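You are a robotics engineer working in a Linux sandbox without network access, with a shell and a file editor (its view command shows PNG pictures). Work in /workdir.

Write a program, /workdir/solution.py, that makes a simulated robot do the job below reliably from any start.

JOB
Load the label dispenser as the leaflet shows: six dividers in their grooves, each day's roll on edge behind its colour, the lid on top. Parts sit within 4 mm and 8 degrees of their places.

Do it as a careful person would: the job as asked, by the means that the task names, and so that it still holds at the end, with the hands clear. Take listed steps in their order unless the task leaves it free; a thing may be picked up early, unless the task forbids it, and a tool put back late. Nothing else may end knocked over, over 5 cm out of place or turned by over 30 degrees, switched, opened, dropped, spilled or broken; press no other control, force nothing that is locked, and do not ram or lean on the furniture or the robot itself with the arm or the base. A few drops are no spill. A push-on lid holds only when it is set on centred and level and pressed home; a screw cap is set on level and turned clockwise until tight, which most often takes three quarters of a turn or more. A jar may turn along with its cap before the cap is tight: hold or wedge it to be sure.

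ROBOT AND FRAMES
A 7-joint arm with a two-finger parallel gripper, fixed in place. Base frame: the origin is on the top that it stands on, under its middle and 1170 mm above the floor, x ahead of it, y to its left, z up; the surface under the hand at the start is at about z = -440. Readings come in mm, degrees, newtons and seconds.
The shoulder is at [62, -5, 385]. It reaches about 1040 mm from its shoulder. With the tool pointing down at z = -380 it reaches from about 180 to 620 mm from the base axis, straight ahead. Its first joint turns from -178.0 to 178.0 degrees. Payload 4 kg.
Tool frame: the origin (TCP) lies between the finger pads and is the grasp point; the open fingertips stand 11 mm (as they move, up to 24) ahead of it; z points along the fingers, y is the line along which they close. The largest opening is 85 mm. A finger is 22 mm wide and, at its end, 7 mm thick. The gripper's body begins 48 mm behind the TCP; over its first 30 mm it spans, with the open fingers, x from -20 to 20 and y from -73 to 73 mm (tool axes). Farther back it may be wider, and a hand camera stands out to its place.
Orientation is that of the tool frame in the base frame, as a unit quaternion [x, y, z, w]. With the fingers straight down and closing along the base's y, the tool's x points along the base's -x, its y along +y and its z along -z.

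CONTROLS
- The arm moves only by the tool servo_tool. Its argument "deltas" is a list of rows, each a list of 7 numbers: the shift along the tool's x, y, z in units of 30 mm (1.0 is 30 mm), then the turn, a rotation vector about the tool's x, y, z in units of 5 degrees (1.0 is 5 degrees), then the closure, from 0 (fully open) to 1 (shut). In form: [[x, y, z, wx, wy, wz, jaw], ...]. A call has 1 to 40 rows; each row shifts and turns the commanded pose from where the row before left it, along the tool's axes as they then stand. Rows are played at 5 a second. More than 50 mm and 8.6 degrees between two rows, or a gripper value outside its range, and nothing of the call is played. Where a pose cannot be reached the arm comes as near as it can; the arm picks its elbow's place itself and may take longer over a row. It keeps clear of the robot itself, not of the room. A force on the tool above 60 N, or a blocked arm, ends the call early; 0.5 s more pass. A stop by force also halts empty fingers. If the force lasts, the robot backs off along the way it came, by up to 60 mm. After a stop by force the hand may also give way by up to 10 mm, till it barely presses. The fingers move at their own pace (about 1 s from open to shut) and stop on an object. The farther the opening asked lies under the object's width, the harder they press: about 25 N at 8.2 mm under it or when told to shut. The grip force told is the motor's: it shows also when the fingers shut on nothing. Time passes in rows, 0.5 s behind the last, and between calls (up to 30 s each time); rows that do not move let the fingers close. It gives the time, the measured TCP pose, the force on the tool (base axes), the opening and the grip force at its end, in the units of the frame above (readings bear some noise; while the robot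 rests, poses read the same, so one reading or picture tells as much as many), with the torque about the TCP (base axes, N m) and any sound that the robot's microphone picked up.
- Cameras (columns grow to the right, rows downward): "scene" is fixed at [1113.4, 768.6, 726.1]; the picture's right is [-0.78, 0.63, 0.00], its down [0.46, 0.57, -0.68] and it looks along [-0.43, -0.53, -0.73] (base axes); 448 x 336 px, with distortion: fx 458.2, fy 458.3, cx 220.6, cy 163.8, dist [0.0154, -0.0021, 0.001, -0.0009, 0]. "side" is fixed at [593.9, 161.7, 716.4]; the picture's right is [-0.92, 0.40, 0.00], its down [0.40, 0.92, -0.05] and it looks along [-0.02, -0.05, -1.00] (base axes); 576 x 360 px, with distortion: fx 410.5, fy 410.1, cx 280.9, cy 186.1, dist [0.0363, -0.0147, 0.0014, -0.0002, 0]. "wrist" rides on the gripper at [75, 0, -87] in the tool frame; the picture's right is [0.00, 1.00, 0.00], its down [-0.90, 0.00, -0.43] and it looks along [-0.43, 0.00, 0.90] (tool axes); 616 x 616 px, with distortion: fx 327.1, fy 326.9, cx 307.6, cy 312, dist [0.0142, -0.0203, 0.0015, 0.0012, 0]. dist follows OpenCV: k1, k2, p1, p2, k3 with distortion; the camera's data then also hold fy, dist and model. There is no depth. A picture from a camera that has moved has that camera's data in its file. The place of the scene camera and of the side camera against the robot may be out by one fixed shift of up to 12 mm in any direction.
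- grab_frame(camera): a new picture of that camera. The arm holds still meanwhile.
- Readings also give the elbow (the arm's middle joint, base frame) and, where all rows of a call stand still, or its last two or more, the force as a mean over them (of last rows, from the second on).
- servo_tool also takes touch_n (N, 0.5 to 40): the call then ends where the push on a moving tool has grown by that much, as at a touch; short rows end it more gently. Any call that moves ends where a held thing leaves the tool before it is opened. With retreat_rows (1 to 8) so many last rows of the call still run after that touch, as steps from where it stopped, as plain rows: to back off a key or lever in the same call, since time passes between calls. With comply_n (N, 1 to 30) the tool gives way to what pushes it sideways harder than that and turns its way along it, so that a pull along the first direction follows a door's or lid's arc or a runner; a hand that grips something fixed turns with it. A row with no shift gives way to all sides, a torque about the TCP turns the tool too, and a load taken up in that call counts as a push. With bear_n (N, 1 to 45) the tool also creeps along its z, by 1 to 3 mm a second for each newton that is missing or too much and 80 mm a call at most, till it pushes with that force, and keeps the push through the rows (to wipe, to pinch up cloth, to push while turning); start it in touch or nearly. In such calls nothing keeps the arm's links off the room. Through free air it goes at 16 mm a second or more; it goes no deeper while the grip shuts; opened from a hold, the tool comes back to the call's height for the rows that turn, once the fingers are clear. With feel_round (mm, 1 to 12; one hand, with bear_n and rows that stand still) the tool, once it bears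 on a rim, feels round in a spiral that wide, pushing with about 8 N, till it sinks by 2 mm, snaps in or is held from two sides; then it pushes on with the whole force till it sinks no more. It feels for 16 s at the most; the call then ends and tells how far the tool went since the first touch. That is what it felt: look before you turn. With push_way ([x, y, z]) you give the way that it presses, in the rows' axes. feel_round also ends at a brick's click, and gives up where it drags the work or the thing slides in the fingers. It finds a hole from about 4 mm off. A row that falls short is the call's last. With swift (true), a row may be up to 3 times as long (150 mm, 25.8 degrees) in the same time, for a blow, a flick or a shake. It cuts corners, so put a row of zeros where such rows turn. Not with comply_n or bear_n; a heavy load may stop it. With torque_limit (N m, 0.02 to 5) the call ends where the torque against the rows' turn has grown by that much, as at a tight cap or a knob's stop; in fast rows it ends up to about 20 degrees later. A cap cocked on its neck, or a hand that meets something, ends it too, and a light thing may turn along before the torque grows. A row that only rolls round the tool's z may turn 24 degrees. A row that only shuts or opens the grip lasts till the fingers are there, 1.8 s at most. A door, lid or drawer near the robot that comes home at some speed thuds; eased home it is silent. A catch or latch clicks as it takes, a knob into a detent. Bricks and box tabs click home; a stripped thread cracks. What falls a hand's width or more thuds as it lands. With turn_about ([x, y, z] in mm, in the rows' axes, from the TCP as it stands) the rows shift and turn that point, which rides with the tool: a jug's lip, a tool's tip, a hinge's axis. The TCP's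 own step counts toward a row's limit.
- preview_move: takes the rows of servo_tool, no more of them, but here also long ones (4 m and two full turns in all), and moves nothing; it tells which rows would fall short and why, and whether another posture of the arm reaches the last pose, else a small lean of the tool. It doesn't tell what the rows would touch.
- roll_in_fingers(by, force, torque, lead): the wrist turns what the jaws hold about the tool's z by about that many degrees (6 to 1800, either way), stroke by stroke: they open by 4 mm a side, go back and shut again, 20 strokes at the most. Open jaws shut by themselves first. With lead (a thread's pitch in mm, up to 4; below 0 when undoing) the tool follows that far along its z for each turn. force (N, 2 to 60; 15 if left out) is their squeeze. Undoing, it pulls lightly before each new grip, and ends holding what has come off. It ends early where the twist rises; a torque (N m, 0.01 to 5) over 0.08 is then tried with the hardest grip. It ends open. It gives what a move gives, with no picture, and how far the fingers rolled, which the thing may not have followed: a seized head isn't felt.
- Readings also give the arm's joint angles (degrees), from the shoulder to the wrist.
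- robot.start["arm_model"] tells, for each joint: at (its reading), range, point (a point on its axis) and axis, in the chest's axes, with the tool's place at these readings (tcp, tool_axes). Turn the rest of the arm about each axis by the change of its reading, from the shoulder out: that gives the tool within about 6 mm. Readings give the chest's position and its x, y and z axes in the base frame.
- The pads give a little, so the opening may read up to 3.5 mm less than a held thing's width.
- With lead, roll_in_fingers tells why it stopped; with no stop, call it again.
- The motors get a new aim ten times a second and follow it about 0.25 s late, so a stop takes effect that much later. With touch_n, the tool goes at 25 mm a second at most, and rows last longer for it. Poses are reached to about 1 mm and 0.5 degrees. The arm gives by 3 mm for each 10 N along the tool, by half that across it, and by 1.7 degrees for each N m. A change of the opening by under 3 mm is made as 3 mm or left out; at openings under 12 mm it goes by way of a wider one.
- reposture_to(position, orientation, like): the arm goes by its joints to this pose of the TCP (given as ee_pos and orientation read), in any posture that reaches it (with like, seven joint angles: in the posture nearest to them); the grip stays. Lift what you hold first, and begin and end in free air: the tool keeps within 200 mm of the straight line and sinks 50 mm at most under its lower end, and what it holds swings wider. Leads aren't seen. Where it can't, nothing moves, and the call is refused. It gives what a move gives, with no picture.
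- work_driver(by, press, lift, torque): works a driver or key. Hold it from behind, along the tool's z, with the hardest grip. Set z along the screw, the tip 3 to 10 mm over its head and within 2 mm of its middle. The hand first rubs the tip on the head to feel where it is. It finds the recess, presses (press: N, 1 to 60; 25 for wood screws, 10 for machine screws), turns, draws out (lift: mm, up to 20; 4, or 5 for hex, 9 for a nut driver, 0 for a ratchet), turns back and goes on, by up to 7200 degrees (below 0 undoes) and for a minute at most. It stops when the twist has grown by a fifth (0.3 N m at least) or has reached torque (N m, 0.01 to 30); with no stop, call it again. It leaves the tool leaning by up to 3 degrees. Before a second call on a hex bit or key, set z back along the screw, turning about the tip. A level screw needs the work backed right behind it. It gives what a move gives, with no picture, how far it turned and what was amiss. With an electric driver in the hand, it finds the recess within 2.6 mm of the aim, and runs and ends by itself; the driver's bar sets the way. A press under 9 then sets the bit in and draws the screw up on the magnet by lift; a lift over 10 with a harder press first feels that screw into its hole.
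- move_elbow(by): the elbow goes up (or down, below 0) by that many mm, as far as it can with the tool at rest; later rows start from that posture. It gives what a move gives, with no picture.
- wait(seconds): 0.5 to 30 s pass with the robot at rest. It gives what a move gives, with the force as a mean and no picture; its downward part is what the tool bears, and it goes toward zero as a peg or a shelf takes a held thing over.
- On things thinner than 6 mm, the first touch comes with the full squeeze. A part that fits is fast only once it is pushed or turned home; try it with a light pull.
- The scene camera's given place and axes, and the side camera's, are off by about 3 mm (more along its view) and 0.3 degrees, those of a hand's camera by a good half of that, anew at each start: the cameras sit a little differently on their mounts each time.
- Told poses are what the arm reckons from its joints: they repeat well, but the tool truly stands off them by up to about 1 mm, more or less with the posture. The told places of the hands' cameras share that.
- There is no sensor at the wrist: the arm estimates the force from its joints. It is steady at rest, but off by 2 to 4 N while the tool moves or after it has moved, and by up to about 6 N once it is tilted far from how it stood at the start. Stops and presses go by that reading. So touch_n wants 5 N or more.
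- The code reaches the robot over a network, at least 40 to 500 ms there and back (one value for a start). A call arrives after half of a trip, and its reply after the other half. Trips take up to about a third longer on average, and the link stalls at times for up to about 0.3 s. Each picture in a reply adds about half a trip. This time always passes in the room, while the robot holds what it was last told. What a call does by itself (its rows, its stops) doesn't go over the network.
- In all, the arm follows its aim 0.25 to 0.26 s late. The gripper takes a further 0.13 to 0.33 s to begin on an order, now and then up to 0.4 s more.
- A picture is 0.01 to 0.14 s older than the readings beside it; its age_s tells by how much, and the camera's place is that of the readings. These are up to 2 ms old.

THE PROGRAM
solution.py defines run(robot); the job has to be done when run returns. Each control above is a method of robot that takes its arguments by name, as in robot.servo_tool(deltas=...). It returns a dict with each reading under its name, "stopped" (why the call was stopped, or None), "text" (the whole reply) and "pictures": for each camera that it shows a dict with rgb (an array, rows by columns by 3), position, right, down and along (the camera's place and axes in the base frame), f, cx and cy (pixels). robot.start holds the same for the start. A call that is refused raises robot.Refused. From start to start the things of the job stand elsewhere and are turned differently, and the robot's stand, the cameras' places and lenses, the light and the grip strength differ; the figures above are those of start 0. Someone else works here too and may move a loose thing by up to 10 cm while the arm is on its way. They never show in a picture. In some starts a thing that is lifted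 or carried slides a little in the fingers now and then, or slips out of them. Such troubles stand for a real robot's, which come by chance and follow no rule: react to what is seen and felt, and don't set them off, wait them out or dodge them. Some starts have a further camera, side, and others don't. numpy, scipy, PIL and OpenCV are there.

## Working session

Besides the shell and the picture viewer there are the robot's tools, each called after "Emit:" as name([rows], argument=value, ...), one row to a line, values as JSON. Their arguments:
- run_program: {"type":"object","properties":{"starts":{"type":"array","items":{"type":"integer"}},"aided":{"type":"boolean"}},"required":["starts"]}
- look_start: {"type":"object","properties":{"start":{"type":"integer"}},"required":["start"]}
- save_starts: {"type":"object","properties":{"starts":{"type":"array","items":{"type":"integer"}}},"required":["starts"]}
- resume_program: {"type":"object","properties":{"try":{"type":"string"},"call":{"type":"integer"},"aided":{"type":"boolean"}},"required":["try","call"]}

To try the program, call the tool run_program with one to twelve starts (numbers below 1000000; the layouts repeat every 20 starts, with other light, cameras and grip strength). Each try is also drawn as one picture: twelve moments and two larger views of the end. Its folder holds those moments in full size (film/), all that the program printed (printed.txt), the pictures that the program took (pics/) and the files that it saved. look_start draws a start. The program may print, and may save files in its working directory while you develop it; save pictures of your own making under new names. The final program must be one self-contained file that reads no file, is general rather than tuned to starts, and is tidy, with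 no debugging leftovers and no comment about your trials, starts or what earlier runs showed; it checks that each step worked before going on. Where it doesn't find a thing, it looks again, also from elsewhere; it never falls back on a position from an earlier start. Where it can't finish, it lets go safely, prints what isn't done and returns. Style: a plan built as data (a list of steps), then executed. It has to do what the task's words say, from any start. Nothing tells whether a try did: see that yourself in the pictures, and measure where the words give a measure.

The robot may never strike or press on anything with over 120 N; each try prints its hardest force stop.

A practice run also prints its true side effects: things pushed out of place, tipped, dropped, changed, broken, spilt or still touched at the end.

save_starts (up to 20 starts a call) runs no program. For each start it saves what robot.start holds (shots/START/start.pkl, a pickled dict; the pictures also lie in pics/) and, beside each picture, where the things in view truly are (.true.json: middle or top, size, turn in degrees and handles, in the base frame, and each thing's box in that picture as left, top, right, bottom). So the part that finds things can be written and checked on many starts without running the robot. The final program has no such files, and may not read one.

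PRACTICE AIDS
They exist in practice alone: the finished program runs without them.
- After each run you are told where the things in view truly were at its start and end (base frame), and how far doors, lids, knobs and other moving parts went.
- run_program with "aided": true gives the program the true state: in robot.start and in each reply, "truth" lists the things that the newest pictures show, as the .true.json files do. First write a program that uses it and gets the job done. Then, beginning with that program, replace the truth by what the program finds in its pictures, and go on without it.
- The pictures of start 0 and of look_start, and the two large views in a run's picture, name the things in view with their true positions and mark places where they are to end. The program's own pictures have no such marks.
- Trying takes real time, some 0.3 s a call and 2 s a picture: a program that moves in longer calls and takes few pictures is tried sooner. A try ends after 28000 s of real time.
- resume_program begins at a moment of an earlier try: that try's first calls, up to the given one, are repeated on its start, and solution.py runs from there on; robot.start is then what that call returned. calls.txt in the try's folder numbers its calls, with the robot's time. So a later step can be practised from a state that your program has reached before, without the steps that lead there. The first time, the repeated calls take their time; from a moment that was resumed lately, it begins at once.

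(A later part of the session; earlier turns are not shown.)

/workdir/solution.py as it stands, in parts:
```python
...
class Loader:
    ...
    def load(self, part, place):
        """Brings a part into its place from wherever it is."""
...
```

```bash
cd /workdir && cat src/c_zzz_fallen.py src/d_arm.py
```

```text
# ---------------------------------------------------------------------------- finding what has fallen

def tilts(step, most=90):
    """Turns that lean z all round by up to an angle, about step degrees apart."""
    rings = [(tilt, max(1, round(360 * np.sin(np.radians(tilt)) / step))) for tilt in np.arange(0, most + 1, step)]
    return [pose_of(turn=tilt * level(360 * k / count)) for tilt, count in rings for k in range(count)]


def outside(points, bodies):
    """How far each point lies outside the (pose, solids) bodies; below 0 if it lies in one."""
    distance = np.full(len(points), 1e3)
    for pose, solids in bodies:
        local = apply(inverse(pose), points)
        for normals, low, high in solids:
            along = local @ normals.T
            distance = np.minimum(distance, np.maximum(low - along, along - high).max(1))
    return distance


def unexplained_edges(view, things):
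    """A picture's edges, sorted by their direction, without those of the given things."""
    maps = directed_edges(cv2.GaussianBlur(view.rgb, (0, 0), 0.7), 1.2)
    explained = np.zeros_like(maps)
    bodies = [(thing.pose, thing.shape.solids) for thing in things]
    for thing in things:
        points, tangents = apply(thing.pose, thing.shape.points), thing.shape.tangents @ thing.pose[:3, :3].T
        shown = view.sees(points, bodies) & on_outline(thing.shape, thing.pose, view)
        pixels = view.project(points[shown])[0]
        index = direction_index(view.project(points[shown] + tangents[shown])[0] - pixels)
        for turn in (-1, 0, 1):
            explained[(index + turn) % 12, np.rint(pixels[:, 1]).astype(int), np.rint(pixels[:, 0]).astype(int)] = 1
    maps *= 1 - 0.85 * np.array([cv2.dilate(m, np.ones((5, 5))) for m in explained])
    maps = np.array([cv2.GaussianBlur(cv2.dilate(m, np.ones((3, 3))), (0, 0), 1.2) for m in maps])
    return maps - 0.8 * maps.mean(0)


class EdgeVolume:
    """How well several views bear out an unexplained edge, by its direction and its place over the table."""
    DIRECTIONS = np.array([tilt[:3, 2] for tilt in tilts(22.5)])

    def __init__(self, views, things, centre, half, height, cell):
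        self.cell, self.corner = cell, centre - (half, half, 0)
        sides = np.arange(0, 2 * half, cell)
        grid = self.corner + np.stack(np.meshgrid(sides, sides, np.arange(0, height, cell), indexing="ij"), -1)
        points = grid.reshape(-1, 3)
        bodies = [(thing.pose, thing.shape.solids) for thing in things if np.abs(thing.position - centre).max() < half + 130]
        total = np.zeros((len(self.DIRECTIONS), len(points)), np.float32)
        for view in views:
            maps, seen = unexplained_edges(view, things), view.sees(points, bodies)
            pixels = view.project(points[seen])[0]
            slopes = np.stack([view.project(points[seen] + axis)[0] - pixels for axis in (X, Y, Z)], -1).astype(np.float32)
            columns, rows = np.rint(pixels).astype(int).T
            total[:, ~seen] += 0.1
            for k, direction in enumerate(self.DIRECTIONS.astype(np.float32)):
                total[k, seen] += maps[direction_index(slopes @ direction), rows, columns]
        total[:, outside(points, bodies) < -1.5] = -len(views)
        self.worth = (total * (200 / len(views))).astype(np.int16).reshape(-1, *grid.shape[:3])
        self.remoteness = (((grid - centre)[..., :2] / half) ** 2).sum(-1)

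    def candidates(self, sketch, turns):
        """Yields (score, pose) for a sketch turned in the given ways. Good matches near the middle come first."""
        size = np.array(self.worth.shape[1:])
        best, best_turn = np.zeros(size, np.float32), np.zeros(size, int)
        for number, turn in enumerate(turns):
            points = apply(turn, sketch.points)
            cells = np.rint(points / self.cell).astype(int)
            directions = np.abs(apply(turn, sketch.tangents) @ self.DIRECTIONS.T).argmax(1)
            shown = np.flatnonzero(~hidden(points, 500 * Z, [(turn, sketch.solids)]))
            low = np.maximum(-cells.min(0), 0)
            high = np.maximum(size - cells.max(0), low)

            def window(cell):
                return tuple(map(slice, low + cell, high + cell))

            total = np.zeros(high - low, np.int16)
            for k in shown:
                total += self.worth[directions[k]][window(cells[k])]
            better = total > best[window(0)] * len(shown)
            best[window(0)][better], best_turn[window(0)][better] = total[better] / len(shown), number
        best, given = best / 200 - 0.12 * self.remoteness, []
        for cell in zip(*np.unravel_index(np.argsort(-best, axis=None)[:3000], size)):
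            pose = shifted(turns[best_turn[cell]], self.corner + self.cell * np.array(cell))
            points = apply(pose, sketch.points)
            if all(cdist(points, other).min(1).max() > 3 * self.cell for other in given):
                given.append(points)
                yield best[cell], pose


@dataclass
class Sketch:
    """A part's main edges and the ways in which it may lie, for a search in a block with such cells."""
    shape: Shape
    turns: list
    cell: int
    spread: tuple


FLAT = pose_of(turn=90 * Y)
SKETCHES = {
    DIVIDER: Sketch(make_shape([(side * 37 * Y - 24 * Z, side * 37 * Y + 24 * Z, 1) for side in (-1, 1)]
                               + [(side * 29.5 * Z - 32 * Y, side * 29.5 * Z + 32 * Y, 1) for side in (-1, 1)], [], 7),
                    [tilt @ pose_of(turn=spin * Z) @ FLAT for tilt in tilts(9) for spin in range(0, 180, 9)],
                    3, (2, 2, 2, 3, 3, 3)),
    ROLL: Sketch(make_shape([(x * X + r * upright(a), x * X + r * upright(a + 20), 1) for x in (-12.5, 12.5)
                             for r in (ROLL_RADIUS + 0.4, CORE_RADIUS) for a in range(0, 360, 20)], ROLL.solids, 99),
                 [tilt @ FLAT for tilt in tilts(9)], 3, (2, 2, 2, 0, 3, 3)),
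    LID: Sketch(make_shape(rectangle(0, 0, 118.3, 45.7, LID_TOP) + rectangle(0, 0, 29.5, 6.2, HANDLE_TOP - 0.8), [], 14),
                [tilt @ pose_of(turn=spin * Z) for tilt in tilts(6, 54) for spin in range(0, 180, 4)],
                5, (3, 3, 3, 3, 2, 2)),
}


def nearness(shape, pose, things, table):
    """Points on a shape and on the things round it, and how far each is from the other party."""
    own = apply(pose, shape.points)
    near = [thing for thing in things if outside(thing.position[None], [(pose, shape.solids)])[0] < 160]
    theirs = np.vstack([np.zeros((0, 3))] + [apply(thing.pose, thing.shape.points) for thing in near])
    gaps = np.minimum(own[:, 2] - table, outside(own, [(thing.pose, thing.shape.solids) for thing in near]))
    return np.vstack([own, theirs]), np.concatenate([gaps, outside(theirs, [(pose, shape.solids)])])


def rests(shape, pose, things, table, slack):
    """Whether a part at this pose would be borne by what it touches."""
    points, gaps = nearness(shape, pose, things, table)
    touching = points[gaps < slack] - pose[:3, 3]
    return len(touching) > 0 and min((touching @ level(a)).max() for a in range(0, 360, 15)) > -2 * slack


def sightings(shape, views, things, centre, wide=False):
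    """Where round a place on the table a part of this shape shows, apart from the things known; the likeliest first."""
    sketch, table = SKETCHES[shape], centre[2]
    bodies = [(thing.pose, thing.shape.solids) for thing in things]
    block_size = (450, 70, 5) if wide else (45 * sketch.cell, 30 + 32 * sketch.cell, sketch.cell)
    guesses = EdgeVolume(views, things, centre, *block_size).candidates(sketch.shape, sketch.turns)
    ranked = []
    for score, guess in itertools.islice((pair for pair in guesses if rests(shape, pair[1], things, table, 6)), 20):
        for flip in (0, 180) if shape is DIVIDER else (0,):
            found = fit(shape, guess @ pose_of(turn=flip * X), views, sketch.spread, bodies)
            overlap = max(0, -2 - nearness(shape, found.pose, things, table)[1].min())
            ranked.append((found.merit + score / 2 + 0.1 * rests(shape, found.pose, things, table, 3) - 0.03 * overlap, found))
    return [found for _, found in sorted(ranked, key=lambda pair: -pair[0]) if found.merit > 0.8 * FOUND]


class FloorPlan:
    """Where the table is bare, and where something unknown covers it."""
    CELL, HALF = 10.0, 600.0

    def __init__(self, views, things, centre):
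        self.grid = ground_grid(centre, self.HALF, self.CELL)
        points, bodies = self.grid.reshape(-1, 3), [(thing.pose, thing.shape.solids) for thing in things]
        gap = outside(points + 3 * Z, bodies)
        votes, explained = np.zeros(len(points)), np.zeros(len(points), bool)
        for view in views:
            image, seen = rectify(view, self.grid)
            logs, covered = np.log(image + 12).reshape(-1, 3), hidden(points, view.eye, bodies)
            shown = seen.ravel() & ~covered
            explained |= seen.ravel() & covered
            if (shown & (gap < 40)).sum() > 50:
                logs -= np.median(logs[shown & (gap < 40)], 0)
                votes += shown * np.where((logs.std(1) < 0.075) & (logs.mean(1) > -0.7), 1, -1)
        size, patch = self.grid.shape[:2], np.ones((3, 3))
        bare = binary_opening((votes > 0).reshape(size), patch)
        unknown = binary_opening(~bare & ~explained.reshape(size), patch)
        self.depth = self.CELL * distance_transform_edt(unknown)
        self.room = self.CELL * distance_transform_edt(~unknown & (gap > self.CELL / 2).reshape(size))

    def headroom(self, points, slope):
        """How far some points are above the table, and above unknown things if these rise at such a slope."""
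        cells = np.clip(np.rint((points - self.grid[0, 0]) / self.CELL).astype(int), 0, len(self.grid) - 1)
        return (points[:, 2] - self.grid[0, 0, 2] - np.minimum(290, slope * self.depth[cells[:, 1], cells[:, 0]])).min()

    def bare_spots(self, radius):
        return self.grid[::3, ::3][self.room[::3, ::3] > radius]
# ---------------------------------------------------------------------------- the arm

FULL_OPENING, WRIST_LENGTH, NEAREST, FARTHEST = 85.0, 309.5, 262.0, 720.0


def tool_pose(position, heading, lean=(0, 0, 0)):
    """The tool pointing down with its camera towards heading, then leaned by a rotation vector."""
    return pose_of(position, lean) @ pose_of(turn=heading * Z) @ pose_of(turn=180 * X)


def lean_of(pose):
    axis = np.cross(-Z, pose[:3, 2])
    sine = np.linalg.norm(axis) + 1e-12
    return axis / sine * np.degrees(np.arctan2(sine, -pose[2, 2]))


def lean_angle(pose):
    return np.degrees(np.arccos(np.clip(-pose[2, 2], -1, 1)))


def heading_of(pose):
    return bearing((pose_of(turn=-lean_of(pose)) @ pose)[:3, 0])


def rows_through(poses, opening):
    steps = [inverse(a) @ b for a, b in zip(poses, poses[1:])]
    return [[*map(float, step[:3, 3] / 30), *map(float, turn_of(step) / 5), 1 - opening / FULL_OPENING] for step in steps]


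class Arm:
    """Moves the tool through poses and keeps track of the pose last commanded."""

    def __init__(self, robot):
        self.robot, self.state = robot, robot.start
        self.aim, self.opening = self.pose, FULL_OPENING
        self.mount = calibrate_wrist([robot.start["pictures"]["wrist"]])
        first_joint = np.array(robot.start["arm_model"]["point"][0])
        self.shoulder = np.array(robot.start["chest position"]) + first_joint * (1, 1, 0)

    @property
    def pose(self):
        return pose_of(self.state["ee_pos"], Rotation.from_quat(self.state["orientation"]).as_matrix())

    @property
    def width(self):
        return self.state["gripper_width"]

    def view(self, camera="wrist"):
        picture = self.robot.grab_frame(camera=camera)["pictures"][camera]
        return View(picture, self.mount, max(self.width, 0)) if camera == "wrist" else View(picture)

    def stretch(self, pose):
        """How far the wrist would be beyond its farthest place (above 0) or its nearest (below 0)."""
        distance = np.linalg.norm(pose[..., :3, 3] - WRIST_LENGTH * pose[..., :3, 2] - self.shoulder, axis=-1)
        return distance - np.clip(distance, NEAREST, FARTHEST)

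    def reachable(self, pose):
        """The pose, leaned as far as it takes to bring the wrist within reach."""
        outwards = np.cross(pose[:3, 3] - self.shoulder, Z)
        for _ in range(90):
            stretch = self.stretch(pose)
            if abs(stretch) < 4:
                break
            pose = turned(pose, 0.5 * np.sign(stretch) * unit(outwards), pose[:3, 3])
        return pose

    def twist(self, pose):
        """The camera's heading, counted from straight away from the shoulder."""
        return wrap(heading_of(pose) - bearing(pose[:3, 3] - self.shoulder))

    def line(self, start, goal, stride, eased=True):
        """Poses on the way from start to goal. The camera never swings past the robot's side of the tool."""
        origin, run = start[:3, 3], goal[:3, 3] - start[:3, 3]
        sweep = wrap(bearing(goal[:3, 3] - self.shoulder) - bearing(origin - self.shoulder))
        turn, tilt = self.twist(goal) - self.twist(start) + sweep, lean_of(goal) - lean_of(start)
        if abs(wrap(turn)) < 15:
            turn = wrap(turn)
        size = max(np.linalg.norm(run) / stride, np.hypot(turn, np.linalg.norm(tilt)) / (stride / 5))
        count = max(1, int(np.ceil(size)))
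        pace = np.minimum(1, 0.4 * np.minimum(np.arange(count + 2) + 1, np.arange(count + 2)[::-1] + 1))
        pace = pace if eased and count > 1 else np.ones(count)
        shares = np.cumsum(pace)[:-1] / pace.sum()
        return [self.reachable(tool_pose(origin + s * run, heading_of(start) + s * turn, lean_of(start) + s * tilt))
                for s in shares] + [goal]

    def route(self, start, goals, stride, eased=True):
        poses = [start]
        for goal in goals:
            if max(apart(poses[-1], goal)) > 0.05:
                poses += self.line(poses[-1], goal, stride, eased)
        return poses

    def play(self, poses, **options):
        """Runs through the poses. Returns why the arm stopped early, or None."""
        for first in range(0, len(poses) - 1, 40):
            part = poses[first:first + 41]
            self.state = self.robot.servo_tool(deltas=rows_through(part, self.opening), **options)
            stopped = self.state["stopped"] or ("out of reach" if "out of reach" in self.state["text"] else None)
            if stopped:
                self.aim = self.pose
                return stopped
            self.aim = part[-1]
        return None

    def move(self, *goals, stride=36.0):
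        """Moves through free air."""
        poses = self.route(self.aim, goals, stride)
        stopped = self.play(poses + poses[-1:])
        if stopped:
            raise Trouble(f"the arm stopped: {stopped}")
        miss = inverse(self.aim) @ self.pose
        share = 0.25 if np.linalg.norm(miss[:3, 3]) < 3 else 1.0
        self.aim = self.aim @ pose_of(share * miss[:3, 3], share * turn_of(miss))

    def feel(self, goal, force, stride=4.0):
        """Moves slowly until it is there or touches. Returns how far short it ended."""
        stopped = self.play(self.route(self.aim, [goal], stride, False), touch_n=force)
        if stopped and "as much as was asked" not in stopped:
            raise Trouble(f"the arm stopped: {stopped}")
        return float(np.linalg.norm(self.pose[:3, 3] - goal[:3, 3]))

    def grip(self, opening):
        self.opening = float(opening)
        self.play([self.aim] * 3)

    def can_follow(self, goals):
        """Whether the joints allow a way through these poses."""
        for stride in (120, 200, 400):
            poses = self.route(self.aim, goals, stride, False)
            if len(poses) <= 41:
                break
        reply = self.robot.preview_move(deltas=rows_through(poses, self.opening))
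        return "short" not in reply["text"]
```

```bash
cd /workdir && cat src/e_bench.py src/f_grips.py
```

```text
# ---------------------------------------------------------------------------- what stands where

CLEAR_HEIGHT = 160.0


@dataclass(eq=False)
class Thing:
    name: str
    shape: Shape
    pose: np.ndarray = field(default_factory=pose_of)
    contents: list = field(default_factory=list)
    colour: np.ndarray = None
    astray: bool = False

    @property
    def position(self):
        return self.pose[:3, 3]

    def whole(self):
        """Its shape together with what stands in it."""
        return joined([(thing.shape, inverse(self.pose) @ thing.pose) for thing in (self, *self.contents)])

    def move_to(self, pose):
        """Sets it down level at another pose, with all that stands in it."""
        pose = pose_of(pose[:3, 3], bearing(pose[:3, 0]) * Z)
        for thing in self.contents:
            thing.pose = pose @ inverse(self.pose) @ thing.pose
        self.pose = pose


class Bench:
    """Finds the things on the table and keeps track of them."""

    def __init__(self, arm):
        self.arm, self.table, self.known, self.overviews, self.close_views = arm, None, [], [], []
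        self.start_view = View(arm.robot.start["pictures"]["wrist"], arm.mount)
        self.dispenser, self.lid = Thing("dispenser", DISPENSER), Thing("lid", LID)
        self.rack = Thing("rack", RACK, contents=[Thing("divider", DIVIDER, slot) for slot in RACK_SLOTS])
        self.tray = Thing("tray", TRAY, contents=[Thing("roll", ROLL, slot) for slot in TRAY_SLOTS])
        self.dividers, self.rolls = [], []

    def bodies(self, *but):
        return [(thing.pose, thing.shape.solids) for thing in self.known if thing not in but]

    def holder_of(self, part):
        return next((thing for thing in self.known if part in thing.contents), None)

    def above(self, pose, height=CLEAR_HEIGHT):
        return self.arm.reachable(shifted(pose, (self.table + height - pose[2, 3]) * Z))

    def travel(self, goal):
        """Goes up, across and down."""
        height = max(self.arm.aim[2, 3] - self.table, goal[2, 3] - self.table, CLEAR_HEIGHT)
        self.arm.move(self.above(self.arm.aim, height), self.above(goal, height), goal)

    def look_at(self, points, eye):
        """A picture from about the given place, with the hand turned so that it shows the points."""
        arm = self.arm
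        arm.opening = FULL_OPENING

        def cost(pose):
            unseen = 1 - self.start_view.moved_to(pose, arm.opening).sees(points).mean()
            return 150 * unseen + np.linalg.norm(lean_of(pose)) + abs(arm.twist(pose)) / 15 + 99 * (abs(arm.twist(pose)) > 135)

        headings = bearing(eye - arm.shoulder) + np.arange(0, 360, 15)
        self.travel(min((arm.reachable(tool_pose(eye, h) @ pose_of(-arm.mount[:3, 3])) for h in headings), key=cost))
        return arm.view()

    def look_down(self, spot, height, half):
        """A picture of the table round a spot, from a camera that high above it."""
        spot = np.array([spot[0], spot[1], self.table])
        eye = spot + height * Z + 0.15 * height * unit((spot - self.arm.shoulder) * (1, 1, 0))
        return self.look_at(ground_grid(spot, half, half / 4).reshape(-1, 3), eye)

    def views_round(self, spot, height):
        """The overviews at hand, then new ones from above a spot and from all round it."""
        yield from list(self.overviews)
        outwards = bearing(spot - self.arm.shoulder)
        for offset in (0 * X, 280 * level(outwards + 90), 280 * level(outwards - 90), 180 * level(outwards)):
            yield self.look_down(spot + offset, height, 300)

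    def best_match(self, thing, view, spot, half, depth=0.4):
        """Where round a spot the thing fits a view best. It may stand about depth off the table's height."""
        shape, others = thing.whole(), self.bodies(thing, *thing.contents)
        yaws = bearing(thing.pose[:3, 0]) + np.arange(-90, 90, 4)
        guesses = EdgeMaps(view, (spot[0], spot[1], self.table), half).candidates(shape, np.eye(4), yaws, 6)
        free = [guess for guess in guesses if all(
            np.linalg.norm((guess[:3, 3] - other.position)[:2]) > 70
            for other in self.known if other is not thing and other.shape in (DISPENSER, RACK, TRAY))]
        fits = [fit(shape, guess, [view], (4, 4, depth, 0.1, 0.1, 2), others) for guess in free]
        return max(fits, key=lambda found: found.evidence, default=Fit(thing.pose))

    def find(self, thing, spot):
        """Looks for a thing until a close picture bears it out. Returns that picture."""
        for overview in self.views_round(spot, 500):
            guess = self.best_match(thing, overview, spot, 480)
            note("guess", thing.name, guess)
            if guess.merit < 0.8 * FOUND:
                continue
            view = self.look_down(guess.pose[:3, 3], 330, 120)
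            found = self.best_match(thing, view, guess.pose[:3, 3], 200)
            note("find", thing.name, found)
            if found.merit > FOUND:
                thing.move_to(found.pose)
                self.known += [new for new in (thing, *thing.contents) if new not in self.known]
                return view
        raise Trouble(f"the {thing.name} is not to be seen")

    def track(self, thing, view):
        """Makes sure that a thing is still where it was, and follows it if not."""
        stayed = fit(thing.whole(), thing.pose, [view], (3, 3, 0.4, 0.1, 0.1, 1.5), self.bodies(thing, *thing.contents))
        moved = self.best_match(thing, view, thing.position, 240)
        note("track", thing.name, stayed, moved)
        return moved if moved.merit > stayed.merit + 0.03 and moved.evidence > stayed.evidence else stayed

    # The survey

    def find_dispenser(self):
        """Finds the table's height and the dispenser. The hand stays high until both are sure."""
        arm, start = self.arm, self.start_view.tool[2, 3]
        scene, heights = arm.view("scene"), np.arange(start - 800, start - 120, 10)
        self.table = table_height(scene, [self.start_view], heights)
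        spot = sight_point(scene, self.table)
        views = [self.start_view]
        for view in self.views_round(spot, max(520, start - self.table + 90)):
            views.append(view)
            self.table = table_height(scene, views, heights)
            guess = self.best_match(self.dispenser, view, spot, 480, 12)
            note("first", self.table, guess)
            if guess.merit < FOUND:
                continue
            self.table = guess.pose[2, 3]
            second = self.look_down(guess.pose[:3, 3], 430, 300)
            guess = self.best_match(self.dispenser, second, guess.pose[:3, 3], 200, 10)
            note("second", guess)
            if guess.merit > FOUND:
                self.table, self.dispenser.pose = guess.pose[2, 3], guess.pose
                self.known, self.overviews = [self.dispenser], [second, view]
                return
        raise Trouble("the dispenser is not to be seen")

    def read_strip(self):
        """Tells the dispenser's front from its back by the colour strip, and measures the table's height."""
        dispenser, views = self.dispenser, self.overviews[:1]
        if dispenser.pose[:3, 1] @ (dispenser.position - self.arm.shoulder) > 0:
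            dispenser.pose = dispenser.pose @ pose_of(turn=180 * Z)
        for _ in range(2):
            patches = [strip_patch(bay) for bay in range(7)]
            view = self.look_at(apply(dispenser.pose, DISPENSER.points[::8]), apply(dispenser.pose, (0, -175, 290)))
            found = self.best_match(dispenser, view, dispenser.position, 240, 3)
            views = [*views, view] if apart(found.pose, dispenser.pose)[0] < 12 else [view]
            found = fit(DISPENSER, found.pose, views, (2, 2, 4, 0.05, 0.05, 0.7))
            note("strip fit", found)
            if found.merit > FOUND:
                dispenser.pose, self.table = found.pose, found.pose[2, 3]
                colours = [ink(view, apply(dispenser.pose, patch), []) for patch in patches]
                note("strip", colours, all(c is not None for c in colours) and likeness_to_week(colours))
                if all(colour is not None for colour in colours) and likeness_to_week(colours) > 0.5:
                    return
            dispenser.pose = dispenser.pose @ pose_of(turn=180 * Z)
        raise Trouble("the colour strip is not to be read")

    def find_dividers(self):
        self.rack.move_to(self.dispenser.pose)
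        self.find(self.rack, self.dispenser.position)
        self.dividers = sorted(self.rack.contents, key=lambda divider: apart(divider.pose, self.dispenser.pose)[0])

    def find_rolls(self):
        self.tray.move_to(self.dispenser.pose)
        view, rolls = self.find(self.tray, self.dispenser.position), self.tray.contents
        colours = [roll_colour(view, roll.pose, self.bodies(roll)) for roll in rolls]
        note("rolls", colours, [roll.pose for roll in rolls])
        if any(colour is None for colour in colours):
            raise Trouble("a roll is hidden")
        order = np.argsort(days_of(colours))
        note("week", likeness_to_week([colours[k] for k in order]))
        if likeness_to_week([colours[k] for k in order]) < 0.8:
            raise Trouble("the rolls do not have the colours of the days")
        self.rolls = [rolls[k] for k in order]
        for k, day in zip(order, DAYS):
            rolls[k].name, rolls[k].colour = f"{day} roll", colours[k]

    def find_lid(self):
        self.lid.pose = self.dispenser.pose
        self.find(self.lid, self.dispenser.position)

    # Parts that have gone astray

    def forget(self, part):
        holder = self.holder_of(part)
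        if holder:
            holder.contents.remove(part)
        self.known, part.astray = [thing for thing in self.known if thing is not part], True

    def look_round(self, spot):
        outwards, patch = bearing(spot - self.arm.shoulder), ground_grid(spot, 80, 20).reshape(-1, 3)
        return [self.look_down(spot, 400, 200),
                *(self.look_at(patch, spot + 290 * Z + 140 * level(outwards + turn)) for turn in (90, 0, -90))]

    def look_widely(self):
        self.overviews = []
        return list(self.views_round(self.dispenser.position, 520))

    def review(self, views):
        """Follows the things that a fall has pushed a little, and forgets the parts that it has knocked away."""
        for thing in (self.dispenser, self.rack, self.tray):
            found = fit(thing.whole(), thing.pose, views, (3, 3, 0.4, 0.1, 0.1, 1.5), self.bodies(thing, *thing.contents))
            if found.merit > FOUND and found.count > 300:
                thing.move_to(found.pose)
        for part in [thing for thing in self.known if thing.shape in SKETCHES and thing not in self.dispenser.contents]:
            found = fit(part.shape, part.pose, views, (1.5, 1.5, 1, 0, 1, 1), self.bodies(part))
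            if found.count > 100 and found.merit < 0.8 * FOUND:
                note("forget", part.name, found)
                self.forget(part)

    def owner_of(self, part, pose, views):
        """Which missing part shows at a pose: dividers are all alike, rolls differ in colour."""
        colours = [roll_colour(view, pose, self.bodies()) for view in views] if part.shape is ROLL else []
        colours = [colour for colour in colours if colour is not None]
        if not colours:
            return part
        missing = [roll for roll in self.rolls if roll not in self.known]
        note("colour", colours, [(roll.name, roll.colour) for roll in missing])
        return min(missing, key=lambda roll: np.median([unlikeness(roll.colour, colour) for colour in colours]))

    def places_to_look(self, part):
        """Where a part was last, then wherever something like it shows from high up."""
        yield part.position
        centre, tried = self.dispenser.position, []
        for found in sightings(part.shape, self.look_widely(), self.known, centre, wide=True):
            if len(tried) < 3 and all(apart(found.pose, pose)[0] > 80 for pose in tried):
                tried.append(found.pose)
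                yield found.pose[:3, 3]

    def tidied(self, shape, pose):
        """The same pose with x along the dispenser's and a roll's z upmost; exactly flat if it lies on the table."""
        if pose[:3, 0] @ self.dispenser.pose[:3, 0] < 0:
            pose = pose @ pose_of(turn=180 * Z)
        if shape is ROLL:
            pose = pose @ pose_of(turn=-bearing(pose[2, :0:-1]) * X)
        tilt = np.degrees(np.cross(pose[:3, 0], np.sign(pose[2, 0]) * Z))
        gap = pose[2, 3] - self.table - shape.points[:, 0].max()
        return shifted(turned(pose, tilt, pose[:3, 3]), -gap * Z) if np.linalg.norm(tilt) < 4 and abs(gap) < 2.5 else pose

    def locate(self, part):
        """Finds a part that may lie anywhere and anyhow."""
        self.forget(part)
        for place in self.places_to_look(part):
            spot = np.array([place[0], place[1], self.table])
            views = self.close_views = self.look_round(spot)
            self.review(views)
            for found in sightings(part.shape, views, self.known, spot):
                note("sighting", part.name, found, found.pose)
                if nearness(part.shape, found.pose, self.known, self.table)[1].min() < -5:
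                    continue
                owner = self.owner_of(part, found.pose, views)
                owner.pose = self.tidied(part.shape, found.pose)
                self.known.append(owner)
                note("located", owner.name, owner.pose, [(t.name, t.pose) for t in self.known], self.table)
                if owner is part:
                    return
        raise Trouble(f"the {part.name} is not to be seen")
# ---------------------------------------------------------------------------- grips

MOST_LEAN, MOST_TWIST = 62.0, 165.0


@dataclass
class Grip:
    """The tool's pose in a part's frame as it takes the part, and as it then holds it.

    give: by how many degrees the tool may be askew as it takes the part.
    """
    take: np.ndarray
    hold: np.ndarray
    width: float
    opening: float
    cost: float
    give: float = 0.0


def pinch(tips, heading, lean, width):
    return tool_pose(tips, heading, lean) @ pose_of(-fingertip(width) * Z)


def divider_grips():
    """By its faces. To reach far, the hand goes off the middle and leans a little out of the divider's plane."""
    for heading, lean, aside, height, tilt in itertools.product(
            (-90, 90), range(-30, 31, 3), (-18, -9, 0, 9, 18), (3, 11), range(-8, 9, 2)):
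        tips = np.array([0, aside, height])
        hold = pinch(tips, heading, lean * X, 3)
        yield Grip(turned(hold, tilt * Y, tips), hold, 3, 20, abs(lean) + 1.5 * abs(aside) + 2 * height + 6 * abs(tilt))


def roll_grips():
    """Across its round side, so that the fingers fit between the dividers."""
    for heading, lean, spin in itertools.product((0, 180), range(-24, 25, 2), range(-20, 21, 5)):
        hold = pose_of(turn=lean * X) @ pinch(-9 * Z, heading, 0 * X, 55)
        yield Grip(pose_of(turn=spin * X) @ hold, hold, 55, 72, abs(lean) + 2 * abs(spin))


def lid_grips():
    """By the sides of its handle, or else by the handle's ends."""
    for heading, lean in itertools.product((0, 90, 180, 270), range(-24, 25, 3)):
        width = 60 if heading % 180 else 14
        hold = pinch((18 + abs(lean) / 6) * Z, heading, lean * level(heading + 90), width)
        yield Grip(hold, hold, width, width + 17, abs(lean) + width / 2)


def other_divider_grips():
    """By its faces from any side, or across two edges with the fingers' leading corners just past it."""
    for heading, lean, y, z in itertools.product((-90, 90), range(0, 360, 15), (-26, -13, 0, 13, 26), (-19, 0, 19)):
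        hold = pinch((0, y, z), heading, lean * X, 3)
        depth = -apply(inverse(hold), DIVIDER.points[::4])[:, 2].min() + fingertip(3)
        yield Grip(hold, hold, 3, 13, abs(depth - 28) / 2, 10)
    for (closing, along, width), side, angle, place, (past, cost) in itertools.product(
            [(Y, Z, DIVIDER_WIDTH), (Z, Y, DIVIDER_HEIGHT)], (-1, 1), range(0, 360, 15), (-15, 0, 15), [(1.4, 12), (6, 4), (11, 0)]):
        cosine, sine = level(angle)[:2].round(6)
        ahead, normal = cosine * X + sine * along, np.copysign(X, cosine)
        axes = np.column_stack([np.cross(side * closing, ahead), side * closing, ahead])
        corner = 11 * np.sign(axes[:, 0] @ normal) * axes[:, 0]
        hold = pose_of(place * along + past * normal - corner - fingertip(width) * ahead, axes)
        yield Grip(hold, hold, width, width + 10, 8 + cost + abs(place) / 5, past - 1)


def other_roll_grips():
    """Across its round side from any angle, or by its faces."""
    for heading, lean, past, spin in itertools.product((0, 180), range(-90, 91, 15), (0, 4, 9), range(0, 360, 15)):
        hold = pose_of(turn=lean * Y) @ pinch(-past * Z, heading, 0 * X, 55)
        yield Grip(pose_of(turn=spin * X) @ hold, hold, 55, 66, 2 * (9 - past), 10)
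    for heading, lean, past, spin in itertools.product((-90, 90), (-25, 0, 25), (-8, 4), range(0, 360, 15)):
        hold = pose_of(turn=lean * X) @ pinch(-past * Z, heading, 0 * X, ROLL_WIDTH)
        yield Grip(pose_of(turn=spin * X) @ hold, hold, ROLL_WIDTH, 36, 10 - past, 8)


@dataclass
class Rest:
    """A way for a part to lie on the table, how far it may drop into it, and the grips that lead on from it."""
    pose: np.ndarray
    cost: float
    drop: float
    onward: list


def rests_of(shape, grips, other_grips):
    """Upright, from where it can be loaded; flat, from where it can be stood up; or on some other edge."""
    def on_table(turn):
        return shifted(turn, -apply(turn, shape.points)[:, 2].min() * Z)

    def has_room(pose, grip):
        return lean_angle(pose) < MOST_LEAN and apply(pose, hand_shape(grip.width).points)[:, 2].min() > -1

    standing = on_table(np.eye(4))
    ways = [Rest(standing, 0, 0, grips)]
    for flat in (on_table(FLAT), on_table(inverse(FLAT))):
        righting = [grip for grip in other_grips if has_room(flat @ grip.take, grip) and has_room(standing @ grip.hold, grip)]
        ways.append(Rest(flat, 90, 10, righting))
    return ways + [Rest(on_table(pose_of(turn=turn * X)), 250, 0, []) for turn in (90, 180, 270) if shape is DIVIDER]


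class Kind:
    """How one kind of part is handled: how deep it sinks into its place, how far short of that it counts
    as seated, by how much the fingers open to let go, and how it may shift in them."""

    def __init__(self, shape, grips, other_grips, entry, slack, release, in_hand_spread):
        self.grips, self.other_grips = list(grips), list(other_grips)
        self.rests = rests_of(shape, self.grips, self.other_grips)
        self.entry, self.slack, self.release, self.in_hand_spread = entry, slack, release, in_hand_spread


KINDS = {
    DIVIDER: Kind(DIVIDER, divider_grips(), other_divider_grips(), RIM - FLOOR, 4, 12, None),
    ROLL: Kind(ROLL, roll_grips(), other_roll_grips(), END_TOP - FLOOR, 12, 6, (1.5, 0.5, 3, 0, 1.5, 1)),
    LID: Kind(LID, lid_grips(), [], LID_SKIRT, 4, 20, (1.5, 1, 3, 1, 1.5, 0.7)),
}


def cheapest(options, count):
    """The first few (cost, ...) options that are possible at all, in the order of their cost."""
    return sorted(itertools.islice((option for option in options if option[0] < np.inf), count), key=lambda option: option[0])


class Planner:
    """Chooses grips that the arm can reach and, for a part that has gone astray, that the hand has room for."""

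    def __init__(self, arm, bench):
        self.arm, self.bench, self.floor = arm, bench, None

    def can_carry(self, take, give):
        above = self.bench.above
        return self.arm.can_follow([above(take), take, above(take), above(give), give])

    def strain(self, tool, grip):
        """The cost of a pose by its lean, its twist and what may stand under the hand."""
        lean, twist = lean_angle(tool), abs(self.arm.twist(tool))
        points = apply(tool, hand_shape(grip.opening).points)
        if lean > MOST_LEAN or twist > MOST_TWIST or abs(self.arm.stretch(tool)) > 4 or self.floor.headroom(points, 1.6) < -1.5:
            return np.inf
        return lean / 3 + max(0, twist - 120) / 4 + max(0, -self.floor.headroom(points, 5)) / 2

    def gap(self, part, tool, opening, *more):
        """How near the hand comes to the table and to what stands on it besides the part."""
        things = [thing for thing in self.bench.known if thing is not part]
        return nearness(hand_shape(opening), tool, [*things, *more], self.bench.table)[1].min()

    def risk(self, part, pose, tool, grip):
        """The cost of gripping the part at a pose: the strain, and how little room the hand has."""
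        cost = self.strain(tool, grip)
        gap = self.gap(part, tool, grip.opening, Thing(part.name, part.shape, pose)) if cost < np.inf else 0
        gap = min(gap, self.gap(part, tool, grip.width)) if cost < np.inf and gap > -1.2 else gap
        return cost + 4 * max(0, 4 - gap) if gap > -1.2 else np.inf

    def loading_grip(self, part, goal):
        """A grip with which the part can go straight to its place, or None."""
        arm = self.arm

        def cost(grip):
            poses = part.pose @ grip.take, goal @ grip.hold
            twist = max(abs(arm.twist(pose)) for pose in poses)
            return grip.cost + 12 * sum(abs(arm.stretch(pose)) for pose in poses) + twist / 10 + max(0, twist - 120)

        ranked = sorted(KINDS[part.shape].grips, key=cost)
        if part.astray:
            self.floor = FloorPlan(self.bench.close_views, self.bench.known, self.bench.dispenser.position)
            options = ((cost(grip) + 2 * self.risk(part, part.pose, part.pose @ grip.take, grip), grip)
                       for grip in ranked if abs(arm.stretch(goal @ grip.hold)) < 4)
            ranked = [grip for _, grip in cheapest(options, 60)]
        return next((grip for grip in ranked[:3] + ranked[3:60:8] if self.can_carry(part.pose @ grip.take, goal @ grip.hold)), None)

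    def picks(self, part):
        """The costs and the grips with which a part can be lifted from where it lies."""
        for grip in KINDS[part.shape].other_grips:
            tips = pose_of(fingertip(grip.width) * Z)
            if lean_angle(part.pose @ grip.take) < MOST_LEAN:
                tool = self.arm.reachable(part.pose @ grip.take @ tips) @ inverse(tips)
                askew = apart(tool, part.pose @ grip.take)[1]
                if askew <= grip.give:
                    yield grip.cost + 2 * askew + self.risk(part, part.pose, tool, grip), replace(grip, take=inverse(part.pose) @ tool)

    def stations(self, part, rest):
        """The costs and the poses of the ways to put a part on a bare spot so that it can be taken on from there."""
        takes = np.array([grip.take for grip in rest.onward]).reshape(-1, 4, 4)
        costs = np.array([grip.cost for grip in rest.onward])
        spots = sorted(self.floor.bare_spots(48), key=lambda spot: 4 * abs(self.arm.stretch(tool_pose(spot, 0)))
                       + np.linalg.norm(spot - self.bench.dispenser.position))
        for spot, yaw in itertools.product(spots[:30], range(0, 360, 15)):
            pose = pose_of(spot, yaw * Z) @ rest.pose
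            within = np.flatnonzero(self.arm.stretch(pose @ takes) == 0)
            onward = cheapest(((costs[k] + self.strain(pose @ takes[k], rest.onward[k]), rest.onward[k])
                               for k in within[np.argsort(costs[within])][:12]), 3)
            if onward or not rest.onward:
                yield rest.cost + (onward[0][0] if onward else 0), pose, [grip for _, grip in onward]

    def transfer(self, part):
        """A grip for a part that cannot be loaded as it lies, and a better pose on the table to bring it to."""
        bench = self.bench
        self.floor = FloorPlan(bench.close_views + bench.look_widely(), bench.known, bench.dispenser.position)
        picks, options = cheapest(self.picks(part), None), []
        for rest in KINDS[part.shape].rests:
            suited = [(cost + lean_angle(rest.pose @ grip.hold) / 3, grip) for cost, grip in picks
                      if lean_angle(rest.pose @ grip.hold) < MOST_LEAN]
            stations = list(self.stations(part, rest)) if suited and min(options, default=[np.inf])[0] > rest.cost else []
            raised = pose_of(rest.drop * Z)
            for pick_cost, grip in cheapest(suited, None)[:12]:
                ranked = cheapest(((cost + self.strain(raised @ pose @ grip.hold, grip), cost, pose, onward)
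                                   for cost, pose, onward in stations if self.arm.stretch(pose @ grip.hold) == 0), None)
                checked = ((pick_cost + cost + self.risk(part, raised @ pose, raised @ pose @ grip.hold, grip), grip, pose)
                           for _, cost, pose, onward in ranked[:40]
                           if not onward or any(self.risk(part, pose, pose @ g.take, g) < np.inf for g in onward))
                options += [(cost, len(options) + k, grip, pose) for k, (cost, grip, pose) in enumerate(cheapest(checked, 4))]
        for cost, _, grip, pose in sorted(options)[:24]:
            note("transfer", part.name, cost, len(picks), grip.width, part.pose @ grip.take, pose, pose @ grip.hold)
            if self.can_carry(part.pose @ grip.take, pose @ grip.hold):
                return grip, pose
        raise Trouble(f"the hand cannot get at the {part.name}")
```

```bash
cd /workdir && ls shots | head -30 | tr '\n' ' '; ls shots/0 shots/0/pics; python - <<'P'
import json,glob,collections
for s in range(20):
    fs=glob.glob(f'shots/{s}/pics/*scene*.true.json')
    if not fs: continue
    d=json.load(open(fs[0]))
    if s==0: print(str(d)[:600])
    T=d if isinstance(d,list) else d.get('things',d)
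    print(s,[ (t['name']) for t in T if not any(k in t['name'] for k in ('divider','roll'))])
P
cat lg.py st.py dr.py; sed -n '/def _drop/,$p' runs/011_start0/solution.py | head -80; ls runs
```

```text
0 1 10 11 12 13 14 15 16 17 18 19 2 3 4 5 6 7 8 9 shots/0:
pics
start.pkl

shots/0/pics:
000_scene.json
000_scene.png
000_scene.true.json
000_side.json
000_side.png
000_side.true.json
000_wrist.json
000_wrist.png
000_wrist.true.json
{'time_s': 0.0, 'things': [{'name': 'label dispenser', 'centre': [612.0, 56.0, -405.0], 'size': [229.0, 84.0, 70.0], 'yaw': 75.0, 'tilt': 0, 'foot_top_z': [-440.0, -370.0], 'box': [174, 168, 227, 244]}, {'name': 'divider', 'centre': [450.0, 219.0, -404.0], 'size': [3.0, 75.0, 60.0], 'yaw': 82.0, 'tilt': 0, 'foot_top_z': [-434.0, -374.0], 'box': [263, 200, 284, 221]}, {'name': 'divider', 'centre': [455.0, 252.0, -404.0], 'size': [3.0, 75.0, 60.0], 'yaw': 82.0, 'tilt': 0, 'foot_top_z': [-434.0, -374.0], 'box': [269, 207, 291, 229]}, {'name': 'divider', 'centre': [459.0, 284.0, -404.0], 'size': [
0 ['label dispenser', 'dispenser lid']
1 ['label dispenser', 'dispenser lid', 'leaflet']
2 ['label dispenser', 'dispenser lid']
3 ['label dispenser', 'dispenser lid']
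4 ['label dispenser', 'dispenser lid']
5 ['label dispenser', 'dispenser lid']
6 ['label dispenser', 'dispenser lid']
7 ['label dispenser', 'dispenser lid', 'leaflet']
8 ['label dispenser', 'dispenser lid']
9 ['label dispenser', 'dispenser lid']
10 ['label dispenser', 'dispenser lid', 'leaflet']
11 ['label dispenser', 'dispenser lid']
12 ['label dispenser', 'dispenser lid', 'leaflet']
13 ['label dispenser', 'dispenser lid']
14 ['label dispenser', 'dispenser lid']
15 ['label dispenser', 'dispenser lid']
16 ['label dispenser', 'dispenser lid', 'syrup pump']
17 ['label dispenser', 'dispenser lid', 'syrup pump']
18 ['label dispenser', 'dispenser lid']
19 ['label dispenser', 'dispenser lid']
from dv import *
import sys
def fmt(a):
    if isinstance(a,tuple) and a and isinstance(a[0],str) and a[0]=='fit': return f"<{a[2]:.2f} n{a[3]} {np.r_[a[1][:3,3],bearing(a[1][:3,0])].round(1).tolist()}>"
    if isinstance(a,np.ndarray) and a.shape==(4,4): return str(p6(a).round(1).tolist())
    if isinstance(a,np.ndarray): return str(a.round(0).astype(int).tolist())
    if isinstance(a,(list,tuple)): return '['+' '.join(fmt(x) for x in a)+']'
    if isinstance(a,(float,np.floating)): return f'{a:.2f}'
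    return str(a)
def raw(d): return pickle.load(open(d+'/log.pkl','rb'))
def show(d,lo=0,hi=9999,keys=None):
    for e in raw(d):
        if not lo<=e[1]<=hi: continue
        if e[0]=='note':
            if keys is None or e[2][0] in keys: print(e[1],*[fmt(a) for a in e[2]])
        elif e[0]=='preview_move':
            if 'short' in e[3]['text']: print(e[1],'PREVIEW',e[3]['text'][:200])
        elif e[0]!='start' and e[0]!='grab_frame' and ((e[3].get('stopped') and 'as much as' not in e[3]['stopped']) or 'sound' in e[3]['text'] or 'out of reach' in e[3]['text']):
            print(e[1],'>>',e[3].get('stopped'),[l[:160] for l in e[3]['text'].split('\n') if 'reach' in l or 'sound' in l])
if __name__=='__main__':
    d=glob.glob('runs/'+sys.argv[1].replace('/','_start'))[0]
    show(d,int(sys.argv[2]),int(sys.argv[3]),sys.argv[4].split(',') if len(sys.argv)>4 else None)
from lg import *
for d in sorted(glob.glob('runs/'+sys.argv[1]+'*')):
    L=raw(d); N=[e[2] for e in L if e[0]=='note']
    seats={}; 
    k=0
    for n in N:
        if n[0]=='step': k=n[1]
        if n[0]=='seat': seats.setdefault(k,[]).append(n[3])
    m=lambda f: f[2]*f[3]/(f[3]+15)
    print(d[5:], 'seats',[len(v) for v in seats.values()])
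    print('   part',[round(m(n[2]),2) for n in N if n[0]=='part'])
    print('   check',[round(m(n[2]),2) for n in N if n[0]=='check'])
    print('   chk err',[round(float(np.linalg.norm(n[3][:3,3])),1) for n in N if n[0]=='check'])
    t=[max(m(n[2]),m(n[3])) for n in N if n[0]=='track']
    print('   track min',np.sort(t)[:4].round(2),'hand',np.sort([m(n[1]) for n in N if n[0]=='hand fit'])[:4].round(2), [n[1] for n in N if n[0]=='TROUBLE'])
from dv import *
def drops(pat='011*'):
    for d in sorted(glob.glob('runs/'+pat)):
        for i,D in enumerate(pickle.load(open(d+'/drops.pkl','rb'))):
            for p in D['pics'].values(): p['rgb']=cv2.imdecode(p['rgb'],1)
            D['views']=[View(p,D['mount']) for p in D['pics'].values()]
            D['id']=f"{d.split('start')[1]}.{i}"
            yield D
if __name__=='__main__':
    A=[];B=[]
    for D in drops():
        v=D['views'][0]; c=v.project(np.array([[*D['at'][:2,3],D['table']+20]]))[0][0].astype(int)
        im=np.pad(v.rgb.astype(np.uint8),((110,110),(110,110),(0,0)))[c[1]:c[1]+220,c[0]:c[0]+220]
        (A if D['part']=='divider' else B).append(label(im,f"{D['id']} {D['part'][:3]} {D['k'][0]}/{D['k'][1]}"))
    montage(A,6,'v/a.png',1.0); montage(B,6,'v/b.png',1.0)
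def _drop(loader, place, rnd):
    arm, bench, part = loader.arm, loader.bench, loader.part
    goal = loader.sighting_pose(bench.dispenser.pose @ place @ inverse(loader.held))
    height = max(goal[2, 3] - bench.table, CLEAR_HEIGHT)
    poses = arm.route(arm.aim, [bench.above(arm.aim, height), bench.above(goal, height), goal, goal], 36)
    poses += poses[-1:] * 3
    k = int(rnd.integers(0, len(poses) - 3))
    rows = rows_through(poses, 0)[:k] + rows_through(poses, loader.grip.width + 7)[k:k + 3]
    arm.state = arm.robot.servo_tool(deltas=rows[:40])
    arm.aim = arm.pose
    arm.opening = 85.0
    bench.known.remove(part)
    loader.part = None
    return k, len(poses)


def run(robot):
    arm = Arm(robot)
    bench = Bench(arm)
    loader = Loader(arm, bench)
    rnd = np.random.default_rng(int(np.asarray(robot.start["pictures"]["wrist"]["rgb"]).sum()))
    data = []
    del NUDGES[5:]
    last = {}
    def view(camera="wrist"):
        r = robot.grab_frame(camera=camera)
        last["r"] = r
        picture = r["pictures"][camera]
        return View(picture, arm.mount, max(arm.width, 0)) if camera == "wrist" else View(picture)
    arm.view = view
    def load(part, place):
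        loader.take(part, place)
        if rnd.random() < 0.5 or part.shape is LID:
            k = _drop(loader, place, rnd)
            spot = arm.aim[:3, 3] * (1, 1, 0) + bench.table * Z
            at = arm.aim
            loader.stand_clear()
            shots = []
            bench.look_down(spot, 400, 200)
            shots.append(last["r"])
            out = bearing(spot - arm.shoulder)
            for a in (90, 0, -90):
                bench.look_at(ground_grid(spot, 80, 20).reshape(-1, 3), spot + 280 * Z + 150 * level(out + a))
                shots.append(last["r"])
            data.append(dict(part=part.name, k=k, at=at, mount=arm.mount, table=bench.table, shoulder=arm.shoulder,
                             known=[(t.name, t.pose) for t in bench.known], truth=[s["truth"] for s in shots],
                             pics=_pack({i: s["pictures"]["wrist"] for i, s in enumerate(shots)})))
        else:
            loader.set_in(place)
    loader.load = load
    try:
        for step in make_plan(bench, loader):
            for _ in range(2):
                try:
                    step.action(*step.arguments)
                    break
                except Trouble as trouble:
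                    print(f"To {step.title}: {trouble}.")
                    if loader.part is not None and not loader.still_held():
                        loader.part = None
                    if loader.part is not None:
                        loader.put_back()
                    loader.stand_clear()
    except Exception:
        print(_tb.format_exc()[-700:])
    _pickle.dump(data, open("drops.pkl", "wb"))


def note(*a):
    pass
002_start7
003_start7
004_start4
005_start0
006_start0
006_start12
006_start5
006_start7
007_start1
007_start8
008_start14
008_start19
008_start22
008_start31
009_start19
010_start23
010_start25
010_start26
010_start30
010_start32
010_start36
010_start38
010_start41
011_start0
011_start11
011_start12
011_start3
011_start7
011_start9
```

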